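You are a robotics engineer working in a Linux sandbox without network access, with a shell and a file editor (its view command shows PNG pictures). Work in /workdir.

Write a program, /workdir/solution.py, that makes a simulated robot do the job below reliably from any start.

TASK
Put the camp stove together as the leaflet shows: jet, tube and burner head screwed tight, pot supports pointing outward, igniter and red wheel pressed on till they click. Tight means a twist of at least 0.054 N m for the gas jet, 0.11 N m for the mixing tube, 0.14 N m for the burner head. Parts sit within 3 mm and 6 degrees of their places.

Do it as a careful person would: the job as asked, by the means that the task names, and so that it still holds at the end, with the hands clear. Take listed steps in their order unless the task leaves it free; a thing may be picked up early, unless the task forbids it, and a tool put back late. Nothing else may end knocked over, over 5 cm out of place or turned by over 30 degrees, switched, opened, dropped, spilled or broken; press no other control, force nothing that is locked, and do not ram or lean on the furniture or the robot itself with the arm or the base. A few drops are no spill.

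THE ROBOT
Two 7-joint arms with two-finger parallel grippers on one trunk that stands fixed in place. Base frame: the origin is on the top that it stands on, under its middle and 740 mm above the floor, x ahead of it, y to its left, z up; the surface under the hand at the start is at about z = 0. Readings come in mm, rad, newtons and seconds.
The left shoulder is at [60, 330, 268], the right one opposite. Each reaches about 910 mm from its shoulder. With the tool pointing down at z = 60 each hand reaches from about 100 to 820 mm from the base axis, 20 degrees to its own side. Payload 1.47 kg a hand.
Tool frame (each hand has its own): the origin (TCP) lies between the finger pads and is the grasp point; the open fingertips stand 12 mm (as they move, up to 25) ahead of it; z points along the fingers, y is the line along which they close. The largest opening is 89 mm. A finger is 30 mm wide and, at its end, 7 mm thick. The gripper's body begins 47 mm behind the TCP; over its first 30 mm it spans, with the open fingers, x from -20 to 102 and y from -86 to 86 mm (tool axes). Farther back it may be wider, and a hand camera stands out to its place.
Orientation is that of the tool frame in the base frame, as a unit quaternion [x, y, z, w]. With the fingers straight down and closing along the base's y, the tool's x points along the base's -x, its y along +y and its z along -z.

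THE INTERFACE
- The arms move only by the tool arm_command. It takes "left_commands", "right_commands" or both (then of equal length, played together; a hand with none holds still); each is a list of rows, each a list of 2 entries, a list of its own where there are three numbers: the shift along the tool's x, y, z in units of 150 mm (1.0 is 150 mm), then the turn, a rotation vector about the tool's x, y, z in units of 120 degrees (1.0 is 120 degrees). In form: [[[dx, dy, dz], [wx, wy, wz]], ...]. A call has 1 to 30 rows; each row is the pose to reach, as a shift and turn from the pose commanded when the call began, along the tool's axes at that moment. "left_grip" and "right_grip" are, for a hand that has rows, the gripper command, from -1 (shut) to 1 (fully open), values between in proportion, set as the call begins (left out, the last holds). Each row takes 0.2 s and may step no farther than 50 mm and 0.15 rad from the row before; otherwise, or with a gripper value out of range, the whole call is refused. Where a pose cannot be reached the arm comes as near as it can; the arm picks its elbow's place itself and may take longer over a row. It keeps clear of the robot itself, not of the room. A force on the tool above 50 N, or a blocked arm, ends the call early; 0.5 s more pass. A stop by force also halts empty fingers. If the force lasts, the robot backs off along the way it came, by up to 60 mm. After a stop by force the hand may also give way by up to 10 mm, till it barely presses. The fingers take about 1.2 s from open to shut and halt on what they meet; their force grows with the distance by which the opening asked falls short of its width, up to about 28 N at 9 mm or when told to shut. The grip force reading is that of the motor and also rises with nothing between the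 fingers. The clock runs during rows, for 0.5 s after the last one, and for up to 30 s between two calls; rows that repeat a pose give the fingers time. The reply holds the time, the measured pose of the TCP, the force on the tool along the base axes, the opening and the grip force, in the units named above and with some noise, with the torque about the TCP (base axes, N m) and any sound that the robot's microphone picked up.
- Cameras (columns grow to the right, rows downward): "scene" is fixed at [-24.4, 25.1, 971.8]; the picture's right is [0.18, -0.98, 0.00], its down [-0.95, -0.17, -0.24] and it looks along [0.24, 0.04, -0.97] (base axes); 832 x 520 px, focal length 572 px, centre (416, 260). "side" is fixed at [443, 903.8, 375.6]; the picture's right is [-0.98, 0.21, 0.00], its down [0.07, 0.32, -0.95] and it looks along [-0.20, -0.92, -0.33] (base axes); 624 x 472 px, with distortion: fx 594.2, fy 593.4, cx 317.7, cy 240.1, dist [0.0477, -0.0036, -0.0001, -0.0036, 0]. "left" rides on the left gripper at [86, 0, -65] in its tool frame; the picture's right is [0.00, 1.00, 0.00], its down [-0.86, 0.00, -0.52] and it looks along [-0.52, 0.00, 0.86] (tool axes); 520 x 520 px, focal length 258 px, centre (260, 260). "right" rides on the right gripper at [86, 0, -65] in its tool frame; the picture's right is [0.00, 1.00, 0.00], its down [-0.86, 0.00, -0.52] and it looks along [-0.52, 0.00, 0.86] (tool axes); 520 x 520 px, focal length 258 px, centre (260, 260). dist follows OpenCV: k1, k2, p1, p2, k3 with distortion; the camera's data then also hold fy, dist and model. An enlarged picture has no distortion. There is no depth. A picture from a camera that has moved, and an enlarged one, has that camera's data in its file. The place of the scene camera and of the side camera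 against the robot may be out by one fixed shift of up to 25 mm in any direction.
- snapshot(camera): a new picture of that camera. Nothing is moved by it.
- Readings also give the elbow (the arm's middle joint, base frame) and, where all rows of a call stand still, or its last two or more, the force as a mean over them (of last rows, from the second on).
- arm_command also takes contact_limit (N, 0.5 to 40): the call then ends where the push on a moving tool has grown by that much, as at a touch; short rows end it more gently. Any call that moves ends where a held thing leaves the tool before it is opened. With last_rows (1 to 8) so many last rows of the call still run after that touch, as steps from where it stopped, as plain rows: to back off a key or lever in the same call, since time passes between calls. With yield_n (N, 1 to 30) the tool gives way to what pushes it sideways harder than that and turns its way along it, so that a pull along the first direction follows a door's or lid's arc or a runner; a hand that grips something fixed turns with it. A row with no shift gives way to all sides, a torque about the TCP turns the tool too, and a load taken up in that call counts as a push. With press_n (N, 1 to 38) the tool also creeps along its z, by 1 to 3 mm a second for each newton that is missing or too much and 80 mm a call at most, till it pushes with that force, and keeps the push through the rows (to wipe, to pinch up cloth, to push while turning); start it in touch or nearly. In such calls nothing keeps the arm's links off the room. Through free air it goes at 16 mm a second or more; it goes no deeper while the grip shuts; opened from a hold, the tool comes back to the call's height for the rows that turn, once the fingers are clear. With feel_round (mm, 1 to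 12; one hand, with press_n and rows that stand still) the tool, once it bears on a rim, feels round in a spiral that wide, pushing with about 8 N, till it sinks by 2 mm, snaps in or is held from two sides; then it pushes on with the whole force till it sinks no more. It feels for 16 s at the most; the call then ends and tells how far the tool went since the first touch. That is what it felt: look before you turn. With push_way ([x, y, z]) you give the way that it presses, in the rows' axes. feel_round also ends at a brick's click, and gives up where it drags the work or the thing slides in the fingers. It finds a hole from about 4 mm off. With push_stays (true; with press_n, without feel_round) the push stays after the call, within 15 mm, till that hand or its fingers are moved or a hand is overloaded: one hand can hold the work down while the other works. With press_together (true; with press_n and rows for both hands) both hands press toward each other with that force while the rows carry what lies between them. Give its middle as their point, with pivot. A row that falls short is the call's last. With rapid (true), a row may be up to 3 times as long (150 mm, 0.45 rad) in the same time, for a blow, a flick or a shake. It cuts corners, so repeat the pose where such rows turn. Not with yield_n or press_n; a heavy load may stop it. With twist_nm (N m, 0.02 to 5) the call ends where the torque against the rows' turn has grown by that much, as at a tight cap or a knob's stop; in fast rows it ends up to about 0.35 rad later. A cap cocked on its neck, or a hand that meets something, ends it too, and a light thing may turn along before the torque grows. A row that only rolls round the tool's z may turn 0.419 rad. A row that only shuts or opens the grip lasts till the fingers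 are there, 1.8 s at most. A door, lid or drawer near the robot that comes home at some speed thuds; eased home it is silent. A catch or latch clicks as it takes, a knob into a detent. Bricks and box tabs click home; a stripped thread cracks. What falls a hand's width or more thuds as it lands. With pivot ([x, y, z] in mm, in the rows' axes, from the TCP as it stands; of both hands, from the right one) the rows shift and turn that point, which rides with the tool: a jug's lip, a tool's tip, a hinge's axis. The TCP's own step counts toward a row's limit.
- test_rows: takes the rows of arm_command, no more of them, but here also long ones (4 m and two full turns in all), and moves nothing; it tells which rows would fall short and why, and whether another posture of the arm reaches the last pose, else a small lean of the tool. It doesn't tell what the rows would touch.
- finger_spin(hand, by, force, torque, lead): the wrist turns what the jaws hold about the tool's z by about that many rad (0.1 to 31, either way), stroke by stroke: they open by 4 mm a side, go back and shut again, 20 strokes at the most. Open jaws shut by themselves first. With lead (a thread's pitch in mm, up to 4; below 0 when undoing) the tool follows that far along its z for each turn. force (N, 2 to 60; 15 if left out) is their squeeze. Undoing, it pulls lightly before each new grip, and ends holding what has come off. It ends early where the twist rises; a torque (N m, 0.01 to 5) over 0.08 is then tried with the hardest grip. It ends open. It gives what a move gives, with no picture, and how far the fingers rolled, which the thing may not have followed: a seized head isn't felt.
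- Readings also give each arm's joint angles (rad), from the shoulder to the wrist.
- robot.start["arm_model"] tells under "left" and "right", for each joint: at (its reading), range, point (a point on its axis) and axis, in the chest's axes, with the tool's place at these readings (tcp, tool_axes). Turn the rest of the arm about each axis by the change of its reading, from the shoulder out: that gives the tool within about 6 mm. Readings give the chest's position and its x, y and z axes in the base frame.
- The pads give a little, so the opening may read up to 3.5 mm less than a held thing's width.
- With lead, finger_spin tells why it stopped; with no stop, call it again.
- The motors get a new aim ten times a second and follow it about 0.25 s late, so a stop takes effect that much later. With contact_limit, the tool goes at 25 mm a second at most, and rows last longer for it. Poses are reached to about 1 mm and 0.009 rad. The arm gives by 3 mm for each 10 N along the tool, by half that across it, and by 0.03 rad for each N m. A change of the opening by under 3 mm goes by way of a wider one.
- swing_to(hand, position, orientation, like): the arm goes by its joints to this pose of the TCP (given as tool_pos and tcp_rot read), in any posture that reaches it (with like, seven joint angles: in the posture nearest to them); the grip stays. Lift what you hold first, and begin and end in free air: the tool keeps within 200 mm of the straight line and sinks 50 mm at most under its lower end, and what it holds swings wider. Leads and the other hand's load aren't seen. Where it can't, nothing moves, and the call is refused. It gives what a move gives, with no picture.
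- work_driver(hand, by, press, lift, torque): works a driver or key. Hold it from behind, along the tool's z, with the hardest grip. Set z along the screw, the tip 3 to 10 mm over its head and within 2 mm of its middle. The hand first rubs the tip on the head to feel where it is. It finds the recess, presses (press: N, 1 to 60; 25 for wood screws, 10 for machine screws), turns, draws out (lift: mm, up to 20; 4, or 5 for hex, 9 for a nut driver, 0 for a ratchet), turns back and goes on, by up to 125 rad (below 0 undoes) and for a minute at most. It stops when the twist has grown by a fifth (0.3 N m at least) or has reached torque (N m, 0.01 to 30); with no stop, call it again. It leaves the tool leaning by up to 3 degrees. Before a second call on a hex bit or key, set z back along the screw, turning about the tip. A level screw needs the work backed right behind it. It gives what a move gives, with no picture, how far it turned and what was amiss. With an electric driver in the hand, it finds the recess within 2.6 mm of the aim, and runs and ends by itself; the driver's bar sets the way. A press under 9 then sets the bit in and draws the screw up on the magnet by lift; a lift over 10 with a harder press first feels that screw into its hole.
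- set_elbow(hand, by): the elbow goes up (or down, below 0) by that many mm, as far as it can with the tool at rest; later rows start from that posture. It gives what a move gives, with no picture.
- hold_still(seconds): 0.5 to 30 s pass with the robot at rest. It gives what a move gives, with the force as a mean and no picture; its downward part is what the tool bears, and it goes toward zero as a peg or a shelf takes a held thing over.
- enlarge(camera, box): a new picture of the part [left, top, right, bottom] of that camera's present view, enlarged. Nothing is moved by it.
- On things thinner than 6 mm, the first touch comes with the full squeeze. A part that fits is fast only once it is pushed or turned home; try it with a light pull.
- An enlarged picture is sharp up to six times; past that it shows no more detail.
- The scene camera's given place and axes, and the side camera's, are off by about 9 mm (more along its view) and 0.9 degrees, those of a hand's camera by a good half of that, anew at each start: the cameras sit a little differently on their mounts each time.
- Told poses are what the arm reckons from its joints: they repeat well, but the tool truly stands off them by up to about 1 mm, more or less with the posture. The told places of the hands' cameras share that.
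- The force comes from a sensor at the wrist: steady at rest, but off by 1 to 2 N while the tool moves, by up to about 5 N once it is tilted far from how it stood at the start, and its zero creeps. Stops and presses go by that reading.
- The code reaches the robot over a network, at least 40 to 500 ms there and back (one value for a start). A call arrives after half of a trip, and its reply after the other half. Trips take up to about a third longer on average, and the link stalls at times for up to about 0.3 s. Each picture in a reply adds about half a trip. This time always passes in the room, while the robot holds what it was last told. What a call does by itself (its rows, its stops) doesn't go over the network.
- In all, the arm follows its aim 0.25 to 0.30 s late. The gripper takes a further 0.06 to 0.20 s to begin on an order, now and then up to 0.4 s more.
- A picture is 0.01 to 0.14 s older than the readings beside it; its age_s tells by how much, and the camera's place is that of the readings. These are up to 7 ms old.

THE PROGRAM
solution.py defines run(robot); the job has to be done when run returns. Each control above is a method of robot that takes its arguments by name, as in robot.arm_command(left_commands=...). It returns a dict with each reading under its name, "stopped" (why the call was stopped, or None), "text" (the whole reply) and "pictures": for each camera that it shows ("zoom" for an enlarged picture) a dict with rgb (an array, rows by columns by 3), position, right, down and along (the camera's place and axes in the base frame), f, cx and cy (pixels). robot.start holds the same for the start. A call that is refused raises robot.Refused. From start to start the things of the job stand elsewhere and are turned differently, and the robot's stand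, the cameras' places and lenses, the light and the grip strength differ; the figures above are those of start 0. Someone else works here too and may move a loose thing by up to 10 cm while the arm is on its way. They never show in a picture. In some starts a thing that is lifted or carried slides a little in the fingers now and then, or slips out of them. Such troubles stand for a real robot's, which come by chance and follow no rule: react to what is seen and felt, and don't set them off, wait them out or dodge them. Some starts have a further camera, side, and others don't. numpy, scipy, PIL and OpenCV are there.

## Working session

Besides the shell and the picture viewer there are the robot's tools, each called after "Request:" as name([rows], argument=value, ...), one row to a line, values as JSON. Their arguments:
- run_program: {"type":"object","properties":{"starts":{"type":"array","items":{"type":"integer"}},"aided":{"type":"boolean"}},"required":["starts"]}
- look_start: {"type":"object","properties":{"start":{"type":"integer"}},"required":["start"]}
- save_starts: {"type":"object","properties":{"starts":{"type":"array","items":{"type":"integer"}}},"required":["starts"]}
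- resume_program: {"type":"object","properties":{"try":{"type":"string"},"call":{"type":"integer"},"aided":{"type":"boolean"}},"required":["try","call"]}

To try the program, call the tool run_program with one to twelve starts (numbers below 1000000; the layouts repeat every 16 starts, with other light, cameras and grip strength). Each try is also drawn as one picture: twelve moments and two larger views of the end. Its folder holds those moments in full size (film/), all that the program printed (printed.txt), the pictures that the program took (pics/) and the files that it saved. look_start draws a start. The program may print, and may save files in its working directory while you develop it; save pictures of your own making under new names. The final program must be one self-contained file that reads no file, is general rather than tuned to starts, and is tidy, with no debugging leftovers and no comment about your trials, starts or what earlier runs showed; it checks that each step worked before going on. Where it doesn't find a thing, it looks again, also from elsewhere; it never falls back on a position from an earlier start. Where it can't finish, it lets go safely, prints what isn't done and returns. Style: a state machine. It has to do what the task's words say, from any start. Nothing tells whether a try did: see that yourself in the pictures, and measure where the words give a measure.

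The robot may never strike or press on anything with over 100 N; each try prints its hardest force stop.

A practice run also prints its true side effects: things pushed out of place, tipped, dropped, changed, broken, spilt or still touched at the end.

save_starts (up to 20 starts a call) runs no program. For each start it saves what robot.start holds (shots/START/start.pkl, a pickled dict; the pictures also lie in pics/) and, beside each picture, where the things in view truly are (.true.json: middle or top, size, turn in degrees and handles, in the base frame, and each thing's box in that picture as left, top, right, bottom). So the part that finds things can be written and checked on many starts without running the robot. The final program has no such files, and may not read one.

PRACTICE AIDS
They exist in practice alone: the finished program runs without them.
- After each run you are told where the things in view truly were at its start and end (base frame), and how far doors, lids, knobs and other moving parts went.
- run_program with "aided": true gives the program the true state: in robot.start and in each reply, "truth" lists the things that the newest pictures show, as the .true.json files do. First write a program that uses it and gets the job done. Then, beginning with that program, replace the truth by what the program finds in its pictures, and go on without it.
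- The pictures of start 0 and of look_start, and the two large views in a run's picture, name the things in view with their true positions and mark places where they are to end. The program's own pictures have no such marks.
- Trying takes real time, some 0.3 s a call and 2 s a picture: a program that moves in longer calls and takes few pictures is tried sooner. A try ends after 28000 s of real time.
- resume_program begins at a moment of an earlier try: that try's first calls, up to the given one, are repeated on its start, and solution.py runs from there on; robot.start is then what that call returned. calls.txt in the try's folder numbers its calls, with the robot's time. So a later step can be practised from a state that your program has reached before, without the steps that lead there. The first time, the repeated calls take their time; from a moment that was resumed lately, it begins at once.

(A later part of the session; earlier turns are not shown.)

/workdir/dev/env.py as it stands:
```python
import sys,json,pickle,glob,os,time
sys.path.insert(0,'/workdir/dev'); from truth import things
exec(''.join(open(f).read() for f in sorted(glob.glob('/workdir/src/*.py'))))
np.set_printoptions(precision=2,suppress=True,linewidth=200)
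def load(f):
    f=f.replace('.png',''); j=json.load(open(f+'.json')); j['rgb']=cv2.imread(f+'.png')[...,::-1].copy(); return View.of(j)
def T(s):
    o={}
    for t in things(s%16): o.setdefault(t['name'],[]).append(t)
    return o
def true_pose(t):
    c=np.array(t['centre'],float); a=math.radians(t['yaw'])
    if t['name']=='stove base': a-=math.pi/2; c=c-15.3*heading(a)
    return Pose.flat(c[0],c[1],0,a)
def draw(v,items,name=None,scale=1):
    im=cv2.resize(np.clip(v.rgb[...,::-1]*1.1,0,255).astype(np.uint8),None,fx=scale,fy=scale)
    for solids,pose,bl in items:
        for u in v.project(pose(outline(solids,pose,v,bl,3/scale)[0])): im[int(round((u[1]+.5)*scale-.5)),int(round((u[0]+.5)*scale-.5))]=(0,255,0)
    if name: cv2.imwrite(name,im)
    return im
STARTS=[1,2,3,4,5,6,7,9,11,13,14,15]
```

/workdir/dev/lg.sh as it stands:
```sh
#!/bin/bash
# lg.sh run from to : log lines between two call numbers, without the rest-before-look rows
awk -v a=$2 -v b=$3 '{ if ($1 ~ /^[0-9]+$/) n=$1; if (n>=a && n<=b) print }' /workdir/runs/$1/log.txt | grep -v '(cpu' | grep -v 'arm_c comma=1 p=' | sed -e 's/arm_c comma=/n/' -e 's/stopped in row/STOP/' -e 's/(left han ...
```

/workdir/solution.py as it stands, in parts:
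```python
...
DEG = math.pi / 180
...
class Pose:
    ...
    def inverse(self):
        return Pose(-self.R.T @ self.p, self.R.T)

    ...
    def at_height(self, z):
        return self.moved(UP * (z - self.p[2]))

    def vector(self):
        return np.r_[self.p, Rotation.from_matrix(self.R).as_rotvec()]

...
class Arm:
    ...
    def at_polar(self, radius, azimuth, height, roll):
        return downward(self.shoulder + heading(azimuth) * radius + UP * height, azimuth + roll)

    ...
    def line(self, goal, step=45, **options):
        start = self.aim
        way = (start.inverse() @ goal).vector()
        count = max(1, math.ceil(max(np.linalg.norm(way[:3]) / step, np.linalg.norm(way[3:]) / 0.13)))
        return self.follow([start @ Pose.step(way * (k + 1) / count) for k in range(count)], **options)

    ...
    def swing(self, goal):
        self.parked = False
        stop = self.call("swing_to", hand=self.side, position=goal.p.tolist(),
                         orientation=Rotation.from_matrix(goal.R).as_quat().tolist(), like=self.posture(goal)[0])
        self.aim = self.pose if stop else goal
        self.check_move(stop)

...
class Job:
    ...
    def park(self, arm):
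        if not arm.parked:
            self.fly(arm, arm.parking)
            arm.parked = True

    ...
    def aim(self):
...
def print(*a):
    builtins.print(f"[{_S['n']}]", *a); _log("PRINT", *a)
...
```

```bash
cd /workdir && awk '{ if ($1 ~ /^[0-9]+$/) n=$1; if (n>=300 && n<=313) print }' runs/017_start0/log.txt | cut -c1-200; echo ------; dev/lg.sh 017_start12 307 400
```

```text
  300 t=438 r arm_c comma=1 p=[173.9  80.8  77.8] yaw=19 tilt=23.9 F=[0.4 0.8 0.2] Tz=-0.070 w=18.0 j7=104 j3=24  
  301 t=440 r arm_c comma=11 conta=4 p=[173.7  80.8  71.1] yaw=19 tilt=23.9 F=[-0.1  0.1  0.9] Tz=-0.050 w=18.0 j7=106 j3=24 stopped in row 6 (right hand): the force on the tool changed by as much as 
  302 t=441 r arm_c comma=1 grip=-0.42 p=[173.7  80.8  71.1] yaw=19 tilt=23.9 F=[0.3 0.4 0.4] Tz=-0.040 w=25.6 j7=106 j3=24  
   (cpu 0.4)
== PRESS igniter effort=7
  303 t=443 r arm_c comma=4 conta=8 p=[174.1  80.4  73.5] yaw=19 tilt=0.3 F=[0.  0.1 0.3] Tz=-0.020 w=25.6 j7=60 j3=28  
  304 t=444 r arm_c comma=2 p=[173.3  80.   73.1] yaw=19 tilt=0.4 F=[0.1 0.5 0.4] Tz=-0.020 w=25.6 j7=61 j3=28  
  305 t=445 r arm_c comma=1 grip=-1.0 p=[173.4  80.   73.1] yaw=19 tilt=0.4 F=[-0.1  0.3  0.6] Tz=-0.010 w=17.6 j7=61 j3=28  
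  306 t=448 r arm_c comma=8 press=16 p=[173.3  80.6  72. ] yaw=19 tilt=0.4 F=[-3.4 -5.9 16.8] Tz=-0.010 w=17.6 j7=61 j3=28  ['heard: snap']
  307 t=449 r arm_c comma=1 grip=-0.42 p=[173.3  80.4  72. ] yaw=19 tilt=0.4 F=[-0.1  0.1  0.2] Tz=-0.010 w=25.2 j7=61 j3=28  
   (cpu 0.0)
== CHECK igniter effort=8
  308 t=450 r arm_c comma=3 p=[173.5  80.2 122.4] yaw=19 tilt=0.4 F=[0.1 0.  0.1] Tz=-0.020 w=25.2 j7=56 j3=29  
  309 t=451 r arm_c comma=1 p=[173.5  80.1 122.3] yaw=19 tilt=0.4 F=[0. 0. 0.] Tz=-0.020 w=25.2 j7=56 j3=29  
   [310] fit stove base q=0.85 p=[221.6  97.    0.3] yaw=18.9 tilt=0.0 moved=[-0.3  0.3  0.3] ERR=[-1.  -0.   1.5]
  311 t=452 r arm_c comma=1 p=[173.5  80.1 122.3] yaw=19 tilt=0.4 F=[ 0.1  0.2 -0.1] Tz=-0.020 w=25.2 j7=56 j3=29  
   [312] fit igniter q=0.84 p=[177.8  82.1  14.8] yaw=18.9 tilt=0.1 moved=[-0.2 -0.1 -0.5] ERR=[-0.1  0.1  2.3]
PRINT igniter: -0.5 mm high, 0.2 mm aside, 0.1 degrees
   (cpu 0.5)
== NEXT igniter effort=1
   (cpu 0.0)
== APPROACH igniter effort=2
   pick pot support right cost=9.6 p=[ 237.7 -138.   107.4] r=262 roll=48 lean=2
  313 t=454 r arm_c comma=2 p=[174.   79.3 172.9] yaw=19 tilt=0.3 F=[ 0.2  0.2 -0.1] Tz=-0.010 w=25.2 j7=53 j3=29  
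   (cpu 0.3)
PRINT approach: the arm fell short
== RECOVER pot support effort=3
------
 308 t=582 l n2 p=[202.7 56.8 173.9] yaw=13 tilt=0.4 F=[-0.1 -0.1 0.4] Tz=0.000 w=25.1 j7=73 j3=5 
 309 t=586 l swing p=[297.7 299. 480.4] yaw=-98 tilt=0.1 F=[0. -0.4 0.3] Tz=0.000 w=25.1 j7=-90 j3=-0 
 310 t=588 r swing p=[320.4 -189.4 199.7] yaw=69 tilt=1.7 F=[-0.3 0. -0.4] Tz=0.020 w=37.0 j7=-42 j3=-1 
 311 t=590 r n1 grip=1.0 p=[320.5 -189.5 199.8] yaw=69 tilt=1.9 F=[-0.3 -0.2 -0.2] Tz=0.020 w=88.8 j7=-42 j3=-1 
 [313] seen: slotted rest [384.7 -216.7] ERR=[-0.3 -0.7 -0.2]; peg block [343.4 -90.9] ERR=[3.4 -2.9 -0.5]; valve wheel [404.4 -99.2] ERR=[1.4 -0.2 -0.2] | missing: []
== AIM pot support effort=3
 pick pot support right cost=7.7 p=[318.2 -189.2 107.4] r=294 roll=40 lean=2
 314 t=595 r n2 grip=-0.48 p=[317.2 -190.5 146.7] yaw=69 tilt=1.9 F=[-0.2 -0.3 -0.1] Tz=0.020 w=22.8 j7=-42 j3=-1 
 [316] fit slotted rest q=0.85 p=[384.6 -216.4 0. ] yaw=-111.5 tilt=0.0 moved=[-0.1 0.3 0. ] ERR=[-0.4 -0.4 -0.2]
 [318] fit pot support q=0.87 p=[321.6 -181.1 10. ] yaw=-111.5 tilt=2.0 moved=[0.4 0.1 -0. ] ERR=[0.6 0.6 -1.1]
 pick pot support right cost=7.7 p=[318.7 -189. 107.3] r=295 roll=40 lean=2
== GRASP pot support effort=4
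 320 t=603 r n3 conta=8 p=[318.1 -189.1 107.7] yaw=69 tilt=1.9 F=[-0.1 -0.3 -0.2] Tz=0.020 w=22.8 j7=-42 j3=-1 
 321 t=604 r n2 p=[319.2 -189.4 107.8] yaw=69 tilt=2.0 F=[-0.2 -0.5 0. ] Tz=0.020 w=22.8 j7=-42 j3=-1 
 322 t=606 r n2 p=[319.4 -188.1 107.5] yaw=69 tilt=2.0 F=[-0.3 -0.2 -0.2] Tz=0.010 w=22.8 j7=-42 j3=-1 
 323 t=607 r n1 grip=-1.0 p=[319.4 -188.2 107.3] yaw=69 tilt=2.0 F=[-0.4 0. -0.2] Tz=0.020 w=3.3 j7=-42 j3=-1 
 324 t=610 r n6 p=[318.9 -188.6 137.8] yaw=69 tilt=1.9 F=[-0.4 0. -0.7] Tz=0.010 w=3.3 j7=-42 j3=-0 
 [326] fit pot support q=0.75 p=[322.1 -180.2 39.9] yaw=-112.0 tilt=2.2 moved=[0.7 1.6 -0.5] ERR=[1.1 1.2 -1.2]
== CARRY pot support effort=5
 327 t=613 r n3 p=[318.7 -188.2 252.5] yaw=69 tilt=2.0 F=[0.1 -0.2 -0.6] Tz=0.010 w=3.3 j7=-41 j3=-0 
 328 t=616 r swing p=[219.2 18.1 253. ] yaw=59 tilt=0.4 F=[-0.3 -0.1 -0.5] Tz=0.020 w=3.3 j7=6 j3=2 
 329 t=617 r n2 p=[220. 17.7 208.3] yaw=59 tilt=0.3 F=[0. 0.1 -0.4] Tz=0.010 w=3.3 j7=6 j3=3 
 [331] fit pot support q=0.89 p=[222.1 19.4 109.3] yaw=-122.0 tilt=0.3 moved=[-1.3 -2.8 -1. ] ERR=[-0.1 -1.5 -2.4]
 [333] fit stove base q=0.90 p=[252.4 67.5 -0.1] yaw=12.0 tilt=0.0 moved=[0.8 -0.9 -0.1] ERR=[0.4 -0.3 1.2]
== LOWER pot support effort=6
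 335 t=627 r n7 conta=6 p=[220.2 19.8 138.4] yaw=58 tilt=0.4 F=[-0.1 -0.3 -0.4] Tz=0.020 w=3.3 j7=7 j3=4 
 [337] fit stove base q=0.85 p=[252.4 67.7 0.1] yaw=12.0 tilt=0.1 moved=[-0.1 0.2 0.1] ERR=[0.4 -0.1 1.3]
 339 t=635 r n14 conta=4 p=[219.7 19.4 109.8] yaw=58 tilt=0.5 F=[-1.1 -2. 0.3] Tz=0.010 w=3.3 j7=8 j3=4 STOP 14 touch
 340 t=636 r n1 grip=-0.75 p=[219.8 19.8 109.9] yaw=58 tilt=0.3 F=[-0.1 -0.4 -0.2] Tz=0.020 w=10.9 j7=8 j3=4 
== CHECK pot support effort=7
 341 t=638 r n2 p=[220.6 19.5 149.8] yaw=58 tilt=0.3 F=[-0.3 0. 0.2] Tz=0.010 w=10.9 j7=7 j3=4 
 342 t=640 r n1 grip=1.0 p=[220.6 19.5 149.3] yaw=58 tilt=0.3 F=[-0.2 -0.3 0. ] Tz=0.010 w=88.8 j7=7 j3=4 
 [344] fit stove base q=0.85 p=[252.5 67.4 0.1] yaw=11.9 tilt=0.1 moved=[0.1 -0.3 0.1] ERR=[0.5 -0.4 1.3]
 [346] fit pot support q=0.75 p=[221.8 20.3 15.7] yaw=-123.3 tilt=0.3 moved=[-0.7 -1. 3.6] ERR=[1.4 0.2 3. ]
PRINT pot support: 3.6 mm high, 1.2 mm aside, 0.4 degrees
== AIM pot support effort=8
 pick pot support right cost=7.0 p=[218.7 15.7 113.3] r=380 roll=-9 lean=0
 347 t=647 r n1 grip=-0.48 p=[219. 15.6 152.6] yaw=57 tilt=0.1 F=[0. -0.4 0. ] Tz=0.010 w=22.8 j7=8 j3=4 
 [349] fit stove base q=0.85 p=[252.2 68.1 0.4] yaw=12.0 tilt=0.1 moved=[-0.3 0.7 0.4] ERR=[0.1 0.2 1.6]
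 [351] fit pot support q=0.64 p=[220.6 18.8 15.9] yaw=-123.0 tilt=0.4 moved=[-1. -2.1 -0. ] ERR=[0.1 -1.4 3.1]
 pick pot support right cost=6.9 p=[217.3 14.2 113.5] r=378 roll=-8 lean=0
== GRASP pot support effort=9
 353 t=655 r n3 conta=8 p=[217.8 14. 113. ] yaw=57 tilt=0.1 F=[-0.3 -0.7 -0.1] Tz=0.030 w=22.8 j7=8 j3=5 
 354 t=656 r n2 p=[217.1 14.4 113.3] yaw=57 tilt=0.1 F=[-0.2 -0.3 0. ] Tz=0.030 w=22.8 j7=8 j3=5 
 355 t=658 r n1 grip=-1.0 p=[217.2 14.4 113.3] yaw=57 tilt=0.1 F=[0. -0.3 0. ] Tz=0.020 w=2.6 j7=8 j3=5 
 356 t=661 r n6 p=[217.1 14. 143.3] yaw=57 tilt=0.1 F=[0.1 -0.2 -0.5] Tz=0.020 w=2.6 j7=7 j3=5 
 [358] fit pot support q=0.85 p=[221.7 20.6 44.1] yaw=-123.0 tilt=1.1 moved=[1.5 2.1 -1.9] ERR=[1.1 0.9 2.2]
== CARRY pot support effort=10
 359 t=664 r n2 p=[217.3 14.5 209. ] yaw=57 tilt=0.0 F=[0.1 -0.4 -0.8] Tz=0.020 w=2.6 j7=7 j3=5 
 [362] fit pot support q=0.89 p=[222.5 21.3 109.6] yaw=-123.2 tilt=0.3 moved=[-0.5 -0.5 0.2] ERR=[0.2 0.1 1.8]
 [364] fit stove base q=0.90 p=[252.4 67.6 -0.2] yaw=12.1 tilt=0.0 moved=[0.3 -0.5 -0.2] ERR=[0.4 -0.2 1. ]
== LOWER pot support effort=11
 366 t=675 r n8 conta=6 p=[220.3 16.6 138.2] yaw=58 tilt=1.1 F=[-0.2 -0.2 -0.1] Tz=0.030 w=2.6 j7=6 j3=6 
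 [368] fit stove base q=0.82 p=[252.5 67.7 0. ] yaw=12.0 tilt=0.0 moved=[0.1 0.2 0. ] ERR=[0.5 -0.1 1.3]
 370 t=680 r n2 p=[219.2 16.7 134.4] yaw=58 tilt=1.1 F=[0. 0. -0.3] Tz=0.020 w=2.6 j7=6 j3=6 
 371 t=682 r n14 conta=4 p=[219. 16.5 129.4] yaw=58 tilt=1.1 F=[0.1 -0.2 -0.2] Tz=0.010 w=2.6 j7=6 j3=6 STOP 5 touch
PRINT the pot support doesn't go in: 18.5 mm short
 372 t=684 r n4 p=[219.2 17.1 145.9] yaw=58 tilt=1.1 F=[-0.1 -0.2 -0.5] Tz=0.020 w=2.6 j7=6 j3=6 
== CARRY pot support effort=12
 373 t=686 r n2 p=[220.1 17.2 209. ] yaw=57 tilt=1.3 F=[0. -0.2 -0.5] Tz=0.010 w=2.6 j7=6 j3=6 
 [375] fit pot support q=0.89 p=[221.2 18.6 109.5] yaw=-123.5 tilt=0.7 moved=[-1.8 -2.8 -0.6] ERR=[-0.8 -2.9 1.9]
 [377] fit stove base q=0.89 p=[252.2 67.6 -0.3] yaw=12.1 tilt=0.1 moved=[-0.3 -0.1 -0.3] ERR=[0.2 -0.2 1. ]
== LOWER pot support effort=13
 379 t=695 r n7 conta=6 p=[221.5 20.1 138.6] yaw=58 tilt=1.3 F=[-0.3 0. -0.2] Tz=0.020 w=2.6 j7=6 j3=7 
 [381] fit stove base q=0.83 p=[252.5 67.8 -0.1] yaw=12.0 tilt=0.1 moved=[0.3 0.1 -0.1] ERR=[0.5 -0.1 1.2]
 383 t=701 r n14 conta=4 p=[221.5 20.4 132.6] yaw=58 tilt=1.3 F=[0. -0.2 0.3] Tz=0.020 w=2.6 j7=6 j3=7 STOP 3 touch
PRINT the pot support doesn't go in: 21.6 mm short
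 384 t=702 r n3 p=[221.5 20.6 145.7] yaw=58 tilt=1.4 F=[-0.2 -0.3 -0.3] Tz=0.010 w=2.6 j7=6 j3=7 
== CARRY pot support effort=14
 385 t=704 r n2 p=[221.6 19.4 209. ] yaw=58 tilt=0.9 F=[-0.1 -0.1 -0.6] Tz=0.020 w=2.6 j7=5 j3=7 
 [387] fit pot support q=0.90 p=[224. 23.2 110. ] yaw=-122.8 tilt=0.2 moved=[1. 1.5 0. ] ERR=[0. -0.7 2.3]
 [389] fit stove base q=0.89 p=[252.5 67.9 0. ] yaw=12.1 tilt=0.0 moved=[0. 0.1 0. ] ERR=[0.4 0.1 1.3]
== LOWER pot support effort=15
 391 t=714 r n8 conta=6 p=[220.5 17.9 138.2] yaw=58 tilt=0.9 F=[-0.1 -0.1 -0.4] Tz=0.020 w=2.6 j7=6 j3=8 
 [393] fit stove base q=0.81 p=[252.4 67.9 0.2] yaw=12.1 tilt=0.0 moved=[-0.1 -0. 0.2] ERR=[0.3 0.1 1.4]
 395 t=719 r n2 p=[219.6 17.9 135.1] yaw=58 tilt=0.8 F=[0.1 0. -0.4] Tz=0.020 w=2.6 j7=6 j3=8 
 396 t=720 r n14 conta=4 p=[219.2 17.3 130.5] yaw=58 tilt=1.2 F=[-0.1 -0.4 0.1] Tz=0.020 w=2.6 j7=6 j3=8 STOP 4 touch
PRINT the pot support doesn't go in: 19.7 mm short
 397 t=722 r n4 p=[219.6 17.6 146.2] yaw=58 tilt=0.9 F=[-0.2 -0.2 -0.2] Tz=0.020 w=2.6 j7=6 j3=8 
== CARRY pot support effort=16
 398 t=724 r n2 p=[219.9 16.7 208. ] yaw=58 tilt=0.4 F=[-0.2 0.2 -0.4] Tz=0.020 w=2.6 j7=5 j3=8 
 [400] fit pot support q=0.89 p=[221.3 18.8 106.2] yaw=-123.3 tilt=0.3 moved=[-1.7 -2. -3.3] ERR=[-2.1 -4.3 -2.6]
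```

```bash
cd /workdir && awk '{ if ($1 ~ /^[0-9]+$/) n=$1; if (n>=413 && n<=436) print }' runs/017_start3/log.txt | grep -v cpu | cut -c1-260
```

```text
  414 t=580 r arm_c comma=1 p=[251.3  75.9 180.6] yaw=-43 tilt=9.1 F=[0.3 0.3 0.8] Tz=0.000 w=88.8 j7=97 j3=3  
  415 t=584 r swing  p=[ 299.6 -339.8  480. ] yaw=87 tilt=0.2 F=[0.2 0.  0.2] Tz=0.000 w=88.8 j7=-90 j3=0  
  416 swing_to REFUSED it found no way there; nothing moved {'hand': 'left', 'position': [74.02037155865344, -134.67163852291634, 200.0], 'orientation': [-0.610134968997824, 0.7891433003354352, -0.04319987274856649, -0.05587434237849138], 'like': [1.5406328348
PRINT approach: swing_to was refused: it found no way there; nothing moved
== RECOVER pot support effort=3
  417 t=585 l arm_c comma=1 grip=-0.24 p=[299.4 322.5 480.3] yaw=-92 tilt=0.0 F=[-0.1  0.2  0.4] Tz=-0.010 w=33.5 j7=-90 j3=-0  
== NEXT pot support effort=4
== APPROACH pot support effort=5
   pick pot support left cost=24.6 p=[  71.5 -144.2  107.4] r=474 roll=-16 lean=2
  418 swing_to REFUSED it found no way there; nothing moved {'hand': 'left', 'position': [71.20794606094918, -145.48387358631985, 200.0], 'orientation': [-0.6115783382320095, 0.791010141639317, 0.010141282208964732, 0.013116646838257091], 'like': [1.5472290270
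PRINT approach: swing_to was refused: it found no way there; nothing moved
== RECOVER pot support effort=6
  419 t=587 l arm_c comma=1 grip=-0.07 p=[299.4 322.5 480.3] yaw=-92 tilt=0.0 F=[-0.1  0.3  0.5] Tz=-0.010 w=41.6 j7=-90 j3=-0  
== NEXT pot support effort=7
== APPROACH pot support effort=8
   pick pot support left cost=27.8 p=[  74.1 -134.5  105.6] r=465 roll=-16 lean=22
  420 t=589 l swing  p=[  77.9 -119.6  199.6] yaw=-104 tilt=21.9 F=[0.  0.8 1.1] Tz=0.050 w=41.6 j7=-28 j3=-3  
  421 t=591 l arm_c comma=1 grip=1.0 p=[  78.1 -120.4  200. ] yaw=-105 tilt=21.9 F=[-0.5  0.8  1.4] Tz=0.070 w=88.8 j7=-28 j3=-3  
  422 t=592 l arm_c comma=1 p=[  78.1 -120.4  200. ] yaw=-105 tilt=21.9 F=[-0.5  0.9  1.2] Tz=0.070 w=88.8 j7=-28 j3=-3  
   [423] seen: slotted rest [ 139.7 -163.9] ERR=[-0.3  0.1 -0.2]; valve wheel [ 177.  -276.4] ERR=[ 0.   0.6 -0.2] | missing: []
== AIM pot support effort=9
   pick pot support left cost=26.2 p=[  73.  -134.6  105.6] r=465 roll=-16 lean=22
  424 t=594 l arm_c comma=2 grip=-0.48 p=[  77.2 -120.1  142.2] yaw=-105 tilt=22.0 F=[-0.4  0.9  1.1] Tz=0.070 w=22.4 j7=-34 j3=-4  
  425 t=595 l arm_c comma=1 p=[  77.2 -120.1  142.4] yaw=-105 tilt=22.0 F=[-0.3  1.   1. ] Tz=0.070 w=22.4 j7=-34 j3=-4  
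   [426] fit slotted rest q=0.75 p=[ 139.4 -162.8    0. ] yaw=-105.2 tilt=0.0 moved=[-0.4  1.1  0. ] ERR=[-0.6  1.2 -0.2]
  427 t=596 l arm_c comma=1 p=[  77.2 -120.1  142.4] yaw=-105 tilt=22.0 F=[-0.6  0.8  1.1] Tz=0.080 w=22.4 j7=-34 j3=-4  
   [428] fit pot support q=0.93 p=[  72.5 -135.7   10. ] yaw=-105.0 tilt=1.9 moved=[ 0.1 -0.9  0. ] ERR=[-1.2  0.7 -1. ]
   pick pot support left cost=26.0 p=[  73.2 -134.   105.6] r=464 roll=-17 lean=22
== GRASP pot support effort=10
  429 t=598 l arm_c comma=1 p=[  75.6 -124.7  131.4] yaw=-105 tilt=22.1 F=[-0.4  1.   1.4] Tz=0.070 w=22.4 j7=-36 j3=-4  
  430 t=598 l arm_c comma=3 conta=8 p=[  75.8 -124.5  131.3] yaw=-105 tilt=22.0 F=[-0.6  1.1  1.6] Tz=0.070 w=22.4 j7=-36 j3=-4  
PRINT grasp: the arm fell short
== RECOVER pot support effort=11
  431 t=600 l arm_c comma=1 grip=-0.32 p=[  75.8 -124.5  131.2] yaw=-105 tilt=22.0 F=[-0.6  1.1  1.5] Tz=0.080 w=30.4 j7=-36 j3=-4  
  432 t=600 l arm_c comma=4 p=[  75.8 -124.5  131.3] yaw=-105 tilt=22.0 F=[-0.5  1.1  1.4] Tz=0.080 w=30.4 j7=-36 j3=-4  
PRINT recover: the arm fell short
== RECOVER pot support effort=12
  433 t=602 l arm_c comma=1 grip=-0.14 p=[  75.8 -124.5  131.2] yaw=-105 tilt=22.0 F=[-0.5  1.   1.4] Tz=0.080 w=38.4 j7=-36 j3=-4  
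  434 t=603 l arm_c comma=4 p=[  75.8 -124.5  131.2] yaw=-105 tilt=22.0 F=[-0.4  1.2  1.4] Tz=0.080 w=38.4 j7=-36 j3=-4  
PRINT recover: the arm fell short
== RECOVER pot support effort=13
  435 t=604 l arm_c comma=1 grip=0.04 p=[  75.8 -124.5  131.2] yaw=-105 tilt=22.0 F=[-0.5  1.3  1.6] Tz=0.080 w=46.4 j7=-36 j3=-4  
  436 t=604 l arm_c comma=4 p=[  75.8 -124.5  131.2] yaw=-105 tilt=22.0 F=[-0.6  1.2  1.6] Tz=0.080 w=46.4 j7=-36 j3=-4  
PRINT recover: the arm fell short
== RECOVER pot support effort=14
```

```bash
cd /workdir && dev/lg.sh 017_start12 150 184; echo; dev/lg.sh 017_start12 288 307; echo; dev/lg.sh 017_start3 285 300
```

```text
 150 t=301 l n4 grip=0.19 p=[186.8 285.7 61.1] yaw=-30 tilt=24.3 F=[0.4 -0.9 0.6] Tz=-0.020 w=52.8 j7=-6 j3=2 
 [152] fit air collar q=0.79 p=[170.9 294. 0. ] yaw=0.0 tilt=0.0 moved=[-0.6 -0.5 0. ] ERR=[-0. 0. -0.7]
 pick air collar left cost=27.6 p=[174.7 291.8 30.1] r=121 roll=-12 lean=24
== GRASP air collar effort=4
 154 t=306 l n2 conta=8 p=[174.2 291.8 30.5] yaw=-30 tilt=24.1 F=[0.3 -0.3 0.8] Tz=0.000 w=52.8 j7=-5 j3=2 
 155 t=308 l n1 grip=-1.0 p=[174.3 291.7 30.7] yaw=-30 tilt=24.0 F=[0.1 -0.7 0.6] Tz=-0.010 w=38.9 j7=-5 j3=2 
 156 t=311 l n6 p=[174.9 291.8 59.9] yaw=-30 tilt=24.0 F=[0.4 -0.5 0.4] Tz=-0.010 w=38.9 j7=-6 j3=2 
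 [158] fit air collar q=0.88 p=[171.2 294. 29.3] yaw=-0.0 tilt=0.2 moved=[-0.2 0.2 0.1] ERR=[-0.8 -0. -0.4]
== CARRY air collar effort=5
 159 t=314 l n3 p=[174.6 292.1 185.2] yaw=-30 tilt=24.1 F=[0.1 -0.4 0.4] Tz=-0.010 w=38.9 j7=-8 j3=2 
 160 t=317 l swing p=[253.1 64.7 185. ] yaw=-78 tilt=23.8 F=[0.6 -0.3 0.3] Tz=0.040 w=38.9 j7=-17 j3=7 
 161 t=320 l n2 p=[252.8 63.7 119.5] yaw=-78 tilt=24.0 F=[0.3 -0.4 0.5] Tz=0.020 w=38.9 j7=-15 j3=8 
 [163] fit air collar q=0.75 p=[251.8 68.3 88.9] yaw=-47.9 tilt=0.3 moved=[0.1 0.4 -0.1] ERR=[-0.2 0.2 0.2]
 [165] fit stove base q=0.90 p=[251.9 68.2 -0.1] yaw=13.0 tilt=0.2 moved=[-0.1 0. -0.1] ERR=[-0.2 0.6 1.2]
== LOWER air collar effort=6
 167 t=329 l n30 conta=4 p=[253.2 63.5 87.4] yaw=-77 tilt=24.0 F=[0.2 -0.3 0.2] Tz=0.010 w=38.9 j7=-13 j3=8 STOP 11 touch
PRINT the air collar doesn't go in: 42.9 mm short
 168 t=331 l n6 p=[252.9 63.7 117.1] yaw=-77 tilt=24.0 F=[0.4 -0.4 0.2] Tz=0.020 w=38.9 j7=-14 j3=8 
== CARRY air collar effort=7
 [171] fit air collar q=0.76 p=[252.5 68.6 89.3] yaw=-46.8 tilt=1.1 moved=[-0.2 0.1 -0.1] ERR=[-0.4 1.4 -0.4]
 [173] fit stove base q=0.89 p=[251.9 68.4 0. ] yaw=13.0 tilt=0.2 moved=[0. 0.2 0. ] ERR=[-0.2 0.8 1.3]
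== LOWER air collar effort=8
 175 t=339 l n2 p=[253.4 64.4 105.6] yaw=-77 tilt=24.0 F=[0.1 -0.4 0.5] Tz=0.010 w=38.9 j7=-14 j3=8 
 176 t=341 l n2 p=[252.1 63.8 105.7] yaw=-77 tilt=23.9 F=[0.4 -0.4 0.4] Tz=0.020 w=38.9 j7=-14 j3=8 
 177 t=348 l n30 conta=4 p=[252.5 63.9 46.1] yaw=-77 tilt=23.9 F=[0.2 -0.5 0.5] Tz=0.010 w=38.9 j7=-11 j3=8 
 178 t=350 l n2 conta=4 p=[252.6 63.7 44.7] yaw=-77 tilt=23.9 F=[0.2 -0.2 1.2] Tz=0.030 w=38.9 j7=-11 j3=8 STOP 2 touch
 179 t=352 l n1 grip=0.06 p=[251.7 63.8 44.8] yaw=-77 tilt=23.9 F=[0.4 -0.5 0.7] Tz=0.030 w=46.9 j7=-11 j3=8 
== CHECK air collar effort=9
 180 t=353 l n2 p=[255.3 51.3 74.5] yaw=-77 tilt=23.9 F=[0.4 -0.4 0.6] Tz=0.030 w=46.9 j7=-12 j3=9 
 [182] fit stove base q=0.89 p=[251.5 68.1 -0.3] yaw=13.0 tilt=0.2 moved=[-0.4 -0.3 -0.3] ERR=[-0.7 0.5 1. ]
 [184] fit air collar q=0.70 p=[251.5 67.7 14. ] yaw=13.0 tilt=0.4 moved=[0.1 -0.3 0.3] ERR=[-0.5 0.7 -0.7]
PRINT air collar: 0.3 mm high, 0.4 mm aside, 0.3 degrees
== NEXT air collar effort=1
== APPROACH air collar effort=2
 pick wind guard left cost=13.8 p=[213.4 227. 25.7] r=185 roll=-41 lean=10

 288 t=549 l swing p=[202.7 56.6 199.8] yaw=13 tilt=0.2 F=[0.2 -0.7 0.5] Tz=0.010 w=17.5 j7=74 j3=2 
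 289 t=551 l n2 p=[202.4 57. 154.1] yaw=13 tilt=0.1 F=[-0.2 -0.2 0.2] Tz=0.010 w=17.5 j7=74 j3=3 
 [291] fit igniter q=0.82 p=[205.7 57.6 108.7] yaw=87.9 tilt=0.4 moved=[-0.6 -0.3 -0.3] ERR=[-1.1 -0.3 1.2]
 [293] fit stove base q=0.82 p=[251.1 68.2 -0.1] yaw=12.9 tilt=0.0 moved=[-0.2 0.4 -0.1] ERR=[-0.9 0.6 1.2]
== LOWER igniter effort=6
 295 t=560 l n8 conta=6 p=[203.1 57.1 82.7] yaw=13 tilt=0.2 F=[0. -0.2 0.6] Tz=0.000 w=17.5 j7=74 j3=4 
 [297] fit stove base q=0.83 p=[251.4 67.9 -0.1] yaw=12.9 tilt=0.1 moved=[0.2 -0.3 -0.1] ERR=[-0.7 0.3 1.2]
 299 t=566 l n11 conta=4 p=[202.8 57.2 72. ] yaw=13 tilt=0.2 F=[-0.6 -0.5 0.7] Tz=0.010 w=17.5 j7=74 j3=4 STOP 6 touch
== PRESS igniter effort=7
 300 t=569 l n8 press=16 p=[202.7 57.2 61.9] yaw=13 tilt=0.2 F=[-0.8 -0.9 0.6] Tz=0.010 w=17.5 j7=74 j3=4 
 301 t=572 l n8 press=20 p=[202.4 56.7 59. ] yaw=13 tilt=0.3 F=[-7.2 6.5 19.1] Tz=0.070 w=17.5 j7=75 j3=5 ['heard: snap']
 302 t=574 l n1 grip=-0.43 p=[202.1 56.9 58.9] yaw=13 tilt=0.3 F=[0. -0.4 0.3] Tz=0.010 w=25.1 j7=75 j3=5 
== CHECK igniter effort=8
 303 t=576 l n4 p=[202.9 57.1 123.1] yaw=13 tilt=0.3 F=[-0.4 -0.1 0.3] Tz=0.000 w=25.1 j7=74 j3=5 
 [305] fit stove base q=0.81 p=[251.6 68.5 0.1] yaw=12.9 tilt=0.1 moved=[0.3 0.6 0.1] ERR=[-0.5 0.9 1.4]
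 [307] fit igniter q=0.87 p=[206.7 58.1 14.5] yaw=12.9 tilt=0.2 moved=[-0.1 -0.1 -0.6] ERR=[-0.4 0.1 2. ]
PRINT igniter: -0.6 mm high, 0.2 mm aside, 0.1 degrees
== NEXT igniter effort=1
== APPROACH igniter effort=2
 pick pot support right cost=13.7 p=[320.8 -188.6 107.4] r=297 roll=41 lean=2

 287 t=430 l n8 conta=6 p=[338.1 42. 81. ] yaw=1 tilt=0.6 F=[-0.2 0.1 0. ] Tz=0.000 w=17.9 j7=47 j3=1 
 [289] fit stove base q=0.91 p=[286.6 40.2 0.1] yaw=-178.8 tilt=0.2 moved=[-0. -0.4 0.1] ERR=[0.4 -0.2 1.3]
 291 t=433 l n2 p=[337.2 41. 76.9] yaw=1 tilt=0.6 F=[-0.1 0.4 -0.3] Tz=-0.010 w=17.9 j7=47 j3=1 
 292 t=434 l n2 p=[338.7 41.7 76.9] yaw=1 tilt=0.6 F=[-0.4 0.4 -0.4] Tz=-0.010 w=17.9 j7=47 j3=1 
 293 t=436 l n11 conta=4 p=[338.2 41.4 71.3] yaw=1 tilt=0.6 F=[-0.3 -0.2 0.4] Tz=-0.020 w=17.9 j7=47 j3=1 STOP 5 touch
== PRESS igniter effort=7
 294 t=438 l n8 press=16 p=[338.2 41.2 58.4] yaw=1 tilt=0.7 F=[-5.9 3.8 15.4] Tz=-0.050 w=17.9 j7=47 j3=2 ['heard: snap']
 295 t=440 l n1 grip=-0.42 p=[338. 41.2 58.3] yaw=1 tilt=0.7 F=[-0.4 0.3 0. ] Tz=-0.010 w=25.6 j7=47 j3=2 
== CHECK igniter effort=8
 296 t=442 l n4 p=[339.2 41.5 123.5] yaw=1 tilt=0.6 F=[-0.4 0.4 0.2] Tz=-0.020 w=25.6 j7=46 j3=2 
 [298] fit stove base q=0.90 p=[286.8 40.3 0.2] yaw=-178.6 tilt=0.1 moved=[0.2 0. 0.2] ERR=[-0.4 -0.1 1.4]
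 [300] fit igniter q=0.95 p=[332.5 41.3 15.2] yaw=-178.6 tilt=0.4 moved=[-0.4 -0. 0.1] ERR=[-0.4 0.3 2.7]
PRINT igniter: 0.1 mm high, 0.4 mm aside, 0.4 degrees
== NEXT igniter effort=1
== APPROACH igniter effort=2
 pick pot support right cost=19.0 p=[209.7 -175. 107.1] r=215 roll=30 lean=8
```

```bash
cd /workdir && cat > dev/x2.py <<'EOF'

def run(robot):
    job = Job(robot)
    L, R = job.arms
    for a in job.arms: job.park(a)
    def test(arm, goal, n=20):
        start = arm.aim
        way = (start.inverse() @ goal).vector()
        rows = [[(way[:3] * (k + 1) / n / 150).tolist(), (way[3:] * (k + 1) / n / (120 * DEG)).tolist()] for k in range(n)]
        r = robot.test_rows(**{f"{arm.side}_commands": rows})
        return r["text"]
    for radius in (300, 380, 460, 560):
        for z in (130, 200):
            for roll in (0, 90, -90, 150):
                try:
                    L.swing(L.at_polar(radius, -55 * DEG, 200, roll * DEG))
                    L.line(L.aim.at_height(z))
                except Blocked as e:
                    print(radius, z, roll, e); continue
                rows = []
                for az in range(-57, -97, -2):
                    way = (L.aim.inverse() @ L.at_polar(radius, az * DEG, z, roll * DEG)).vector()
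                    rows.append([(way[:3] / 150).tolist(), (way[3:] / (120 * DEG)).tolist()])
                print(radius, z, roll, robot.test_rows(left_commands=rows)["text"][:330].replace("\n", " | "))
EOF
cat src/*.py dev/x2.py > solution.py
```

```text
(no output)
```

Request:
run_program(starts=[3], aided=true)

```text
start 3: the program ran to its end; ended at 171 s after 98 calls; force stops 0; side effects: none; picture: runs/018_start3/film.png
truly, at the start (base frame, mm): stove base middle [272.0, 40.0, 17.0], turned -88.0 degrees; air collar middle [330.0, 370.0, 9.0], turned 167.0 degrees; wind guard middle [21.0, 175.0, 7.0], turned 58.0 degrees; pot support middle [71.0, -146.0, 56.0], turned -105.0 degrees; pot support middle [117.0, -159.0, 56.0], turned -105.0 degrees; pot support middle [164.0, -171.0, 56.0], turned -105.0 degrees; pot support middle [210.0, -183.0, 56.0], turned -105.0 degrees; gas jet middle [214.0, 269.0, 8.0], turned 154.0 degrees; mixing tube middle [252.0, 350.0, 29.0], turned -128.0 degrees; burner head middle [235.0, 207.0, 16.0], turned 94.0 degrees; igniter middle [141.0, 129.0, 31.0], turned 3.0 degrees; valve wheel middle [177.0, -277.0, 9.0], turned -66.0 degrees; leaflet middle [549.0, 96.0, 133.0], turned -87.0 degrees; peg block middle [290.0, -88.0, 11.0], turned -90.0 degrees; slotted rest middle [141.0, -164.0, 14.0], turned -105.0 degrees
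truly, at the end (base frame, mm): stove base middle [272.0, 40.0, 17.0], turned -88.0 degrees; air collar middle [330.0, 370.0, 9.0], turned 167.0 degrees; wind guard middle [21.0, 175.0, 7.0], turned 58.0 degrees; pot support middle [71.0, -146.0, 56.0], turned -105.0 degrees; pot support middle [117.0, -159.0, 56.0], turned -105.0 degrees; pot support middle [164.0, -171.0, 56.0], turned -105.0 degrees; pot support middle [210.0, -183.0, 56.0], turned -105.0 degrees; gas jet middle [214.0, 269.0, 8.0], turned 154.0 degrees; mixing tube middle [252.0, 350.0, 29.0], turned -128.0 degrees; burner head middle [235.0, 207.0, 16.0], turned 94.0 degrees; igniter middle [141.0, 129.0, 31.0], turned 3.0 degrees; valve wheel middle [177.0, -277.0, 9.0], turned -66.0 degrees; peg block middle [290.0, -88.0, 11.0], turned -90.0 degrees; leaflet middle [549.0, 96.0, 133.0], turned -87.0 degrees; slotted rest middle [141.0, -164.0, 14.0], turned -105.0 degrees
 16, 17, 18, 19, 20 (row 15: the arm would meet the other arm; short by 13.0 mm and 0.035 rad; no clear posture reaches the last pose from here; it does with the tool turned by [-0.052, -0.524, 0.0] rad about the base axes)
460 200 90 left hand would fall short: row 15, 16, 17, 18, 19, 20 (row 15: the arm would meet the other arm; short by 5.0 mm and 0.017 rad; no clear posture reaches the last pose from here; it does with the tool turned by [-0.017, -0.262, 0.0] rad about the base axes)
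460 200 -90 left hand would fall short: row 15, 16, 17, 18, 19, 20 (row 15: the arm would meet the other arm; short by 5.0 mm and 0.017 rad; no clear posture reaches the last pose from here; it does with the tool turned by [-0.017, -0.262, 0.0] rad about the base axes)
460 200 150 every row is in reach
560 130 0 left hand would fall short: row 13, 14, 15, 16, 17, 18, 19, 20 (row 13: the arm would meet the other arm; short by 13.0 mm and 0.017 rad; no clear posture reaches the last pose from here; it does with the tool turned by [-0.401, -0.332, 0.0] rad about the base axes)
560 130 90 left hand would fall short: row 13, 14, 15, 16, 17, 18, 19, 20 (row 13: the arm would meet the other arm; short by 20.0 mm and 0.035 rad; no clear posture reaches the last pose from here)
560 130 -90 left hand would fall short: row 11, 12, 13, 14, 15, 16, 17, 18, 19, 20 (row 11: the arm would meet the other arm; short by 6.0 mm and 0.017 rad; no clear posture reaches the last pose from here)
560 130 150 left hand would fall short: row 13, 14, 15, 16, 17, 18, 19, 20 (row 13: the arm would meet the other arm; short by 11.0 mm and 0.017 rad; no clear posture reaches the last pose from here)
560 200 0 left hand would fall short: row 11, 12, 13, 14, 15, 16, 17, 18, 19, 20 (row 11: the arm would meet the other arm; short by 13.0 mm and 0.017 rad; no clear posture reaches the last pose from here)
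560 200 90 left hand would fall short: row 13, 14, 15, 16, 17, 18, 19, 20 (row 13: the arm would meet the other arm; short by 18.0 mm and 0.035 rad; no clear posture reaches the last pose from here)
560 200 -90 left hand would fall short: row 10, 11, 12, 13, 14, 15, 16, 17, 18, 19, 20 (row 10: the arm would meet the other arm; short by 11.0 mm and 0.017 rad; no clear posture reaches the last pose from here)
560 200 150 left hand would fall short: row 12, 13, 14, 15, 16, 17, 18, 19, 20 (row 12: the arm would meet the other arm; short by 5.0 mm and 0.017 rad; no clear posture reaches the last pose from here)
```

```bash
cd /workdir && cat runs/018_start3/printed.txt | cut -c1-340
```

```text
300 130 0 left hand would fall short: row 18, 19, 20 (row 18: the arm would meet the robot's body; short by 5.0 mm and 0.017 rad; no clear posture reaches the last pose from here; it does with the tool turned by [0.017, 0.262, 0.0] rad about the base axes)
300 130 90 every row is in reach
300 130 -90 left hand would fall short: row 15, 16, 17, 18, 19, 20 (row 15: the arm would meet the robot's body; short by 8.0 mm and 0.017 rad; another posture of the arm reaches the last pose)
300 130 150 every row is in reach
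300 200 0 every row is in reach
300 200 90 every row is in reach
300 200 -90 left hand would fall short: row 17, 18, 19, 20 (row 17: the arm would meet the robot's body; short by 8.0 mm and 0.017 rad; another posture of the arm reaches the last pose)
300 200 150 every row is in reach
380 130 0 every row is in reach
380 130 90 every row is in reach
380 130 -90 every row is in reach
380 130 150 left hand would fall short: row 18, 19, 20 (row 18: the arm would meet the robot's body; short by 15.0 mm and 0.035 rad; no clear posture reaches the last pose from here)
380 200 0 every row is in reach
380 200 90 every row is in reach
380 200 -90 every row is in reach
380 200 150 left hand would fall short: row 19, 20 (row 19: the arm would meet the robot's body; short by 10.0 mm and 0.035 rad; no clear posture reaches the last pose from here; it does with the tool turned by [0.297, 0.436, 0.0] rad about the base axes)
460 130 0 left hand would fall short: row 16, 17, 18, 19, 20 (row 16: the arm would meet the other arm; short by 14.0 mm and 0.035 rad; another posture of the arm reaches the last pose)
460 130 90 every row is in reach
460 130 -90 every row is in reach
460 130 150 every row is in reach
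460 200 0 left hand would fall short: row 15, 16, 17, 18, 19, 20 (row 15: the arm would meet the other arm; short by 13.0 mm and 0.035 rad; no clear posture reaches the last pose from here; it does with the tool turned by [-0.052, -0.524, 0.0] rad about the base axes)
460 200 90 left hand would fall short: row 15, 16, 17, 18, 19, 20 (row 15: the arm would meet the other arm; short by 5.0 mm and 0.017 rad; no clear posture reaches the last pose from here; it does with the tool turned by [-0.017, -0.262, 0.0] rad about the base axes)
460 200 -90 left hand would fall short: row 15, 16, 17, 18, 19, 20 (row 15: the arm would meet the other arm; short by 5.0 mm and 0.017 rad; no clear posture reaches the last pose from here; it does with the tool turned by [-0.017, -0.262, 0.0] rad about the base axes)
460 200 150 every row is in reach
560 130 0 left hand would fall short: row 13, 14, 15, 16, 17, 18, 19, 20 (row 13: the arm would meet the other arm; short by 13.0 mm and 0.017 rad; no clear posture reaches the last pose from here; it does with the tool turned by [-0.401, -0.332, 0.0] rad about the base axes)
560 130 90 left hand would fall short: row 13, 14, 15, 16, 17, 18, 19, 20 (row 13: the arm would meet the other arm; short by 20.0 mm and 0.035 rad; no clear posture reaches the last pose from here)
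560 130 -90 left hand would fall short: row 11, 12, 13, 14, 15, 16, 17, 18, 19, 20 (row 11: the arm would meet the other arm; short by 6.0 mm and 0.017 rad; no clear posture reaches the last pose from here)
560 130 150 left hand would fall short: row 13, 14, 15, 16, 17, 18, 19, 20 (row 13: the arm would meet the other arm; short by 11.0 mm and 0.017 rad; no clear posture reaches the last pose from here)
560 200 0 left hand would fall short: row 11, 12, 13, 14, 15, 16, 17, 18, 19, 20 (row 11: the arm would meet the other arm; short by 13.0 mm and 0.017 rad; no clear posture reaches the last pose from here)
560 200 90 left hand would fall short: row 13, 14, 15, 16, 17, 18, 19, 20 (row 13: the arm would meet the other arm; short by 18.0 mm and 0.035 rad; no clear posture reaches the last pose from here)
560 200 -90 left hand would fall short: row 10, 11, 12, 13, 14, 15, 16, 17, 18, 19, 20 (row 10: the arm would meet the other arm; short by 11.0 mm and 0.017 rad; no clear posture reaches the last pose from here)
560 200 150 left hand would fall short: row 12, 13, 14, 15, 16, 17, 18, 19, 20 (row 12: the arm would meet the other arm; short by 5.0 mm and 0.017 rad; no clear posture reaches the last pose from here)
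```

```bash
cd /workdir && cat dev/t_plan.py dev/t_table.py | head -90
```

```text
exec(open('/workdir/dev/t_table.py').read().split("if __name__")[0])
def truthworld(s):
    arms,tb=world(s); t=T(s)
    for th in tb.things:
        if th.on is None: th.place=true_pose(t[th.kind.name][0])
    return arms,tb
if __name__=='__main__':
  for s in map(int,sys.argv[1:]) if sys.argv[1:] else range(16):
    arms,tb=truthworld(s); pl=Planner(tb); act=arms[0]; o=f'{s:2}'; t0=time.time()
    for kind in ORDER:
        parts=[x for x in tb.things if x.kind is kind and not x.done]
        pk,part=pl.best_pick(parts,act)
        if pk is None: o+=f' |{kind.name[-4:]} NONE'; part=parts[0]; part.done=True; part.put(kind.seats[len(parts)-1],tb.base); continue
        act=pk.arm; H=pk.tool.inverse()@part.pose; tg=pl.best_seat(part,act,H)
        lean=angle_between(pk.tool.axis,-UP)/DEG
        g1=hand_gaps(pk.tool,kind.width+14,tb.obstacles(act,pk.tool.p,part)).min()
        o+=f' |{kind.name[-4:]} {act.side[0]}'+(f'/{lean:.0f}' if lean>3 else '')+f' {pk.cost:.0f}'+(f' g{g1:.0f}' if g1<8 else '')
        if tg is None: o+=' RELAY'
        elif kind.twist:
            a=pl.free_arc(part,act)
            if a[1]-a[0]<5.5: o+=f' arc{(a[1]-a[0])/DEG:.0f}'
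        if tg:
            setpose(act,pk.tool); n=len(pl.route(act,tg.pose@H.inverse())); o+='*'*(n-2); setpose(act,(tg.pose@H.inverse()))
        part.put(tg.seat if tg else kind.seats[0],tb.base); part.done=True
    print(o,'%.1fs'%(time.time()-t0))
exec(open('/workdir/dev/env.py').read())
class Fake:
    def __init__(s,st): s.start=pickle.load(open(f'/workdir/shots/{st}/start.pkl','rb'))
def world(s,parked=True):
    r=Fake(s); rd=dict(r.start); arms=[Arm(r,h,rd) for h in('left','right')]
    if parked:
        for a in arms: setpose(a,a.parking)
    return arms,Table(arms)
def setpose(a,P): a.readings[a.side+'_tool_pos']=P.p; a.readings[a.side+'_tcp_rot']=Rotation.from_matrix(P.R).as_quat(); a.aim=P
def report(tb,t,d):
    o=''
    for th in tb.things:
        if th.on is None:
            P=true_pose(t[th.kind.name][0]); o+=f' {th.kind.name[-4:]} '+('--' if not th.known else '%2.0f'%span(th.pose.p-P.p-d)+('/%.0f'%math.degrees(wrap(th.pose.yaw-P.yaw)) if th.kind.period>6 else ''))
    return o
if __name__=='__main__':
  for s in range(16):
    for parked in (True,False):
        if parked and s not in STARTS or not parked and s in STARTS: continue
        arms,tb=world(s,parked); t0=time.time(); t=T(s)
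        v=load(sorted(glob.glob(f'runs/016_start{s}/pics/*_scene.png'))[-1]) if parked else View.of(Fake(s).start['pictures']['scene'])
        tb.update(v,WORK_AREA); d=tb.base.pose.p-true_pose(t['stove base'][0]).p if tb.base.known else 0
        print(s,'P' if parked else 'S',report(tb,t,d),'%.1fs'%(time.time()-t0))
        if s in(1,7): im=v.rgb[...,::-1].copy(); im[v.explained>0,1]=200; cv2.imwrite(f'/tmp/e{s}.png',im)
  for s in (1,5,9):
    for f in sorted(glob.glob(f'runs/016_start{s}/pics/0[1-3]*t.png')):
        arms,tb=world(s); v=load(f); setpose(arms['right' in f],v.camera@CAMERA_MOUNT.inverse()); tb.update(v,WORK_AREA); print(s,f[-13:],report(tb,T(s),0))
        if s==1 and '012' in f: im=v.rgb[...,::-1].copy(); im[v.explained>0,1]=200; cv2.imwrite(f'/tmp/eh.png',im)
```

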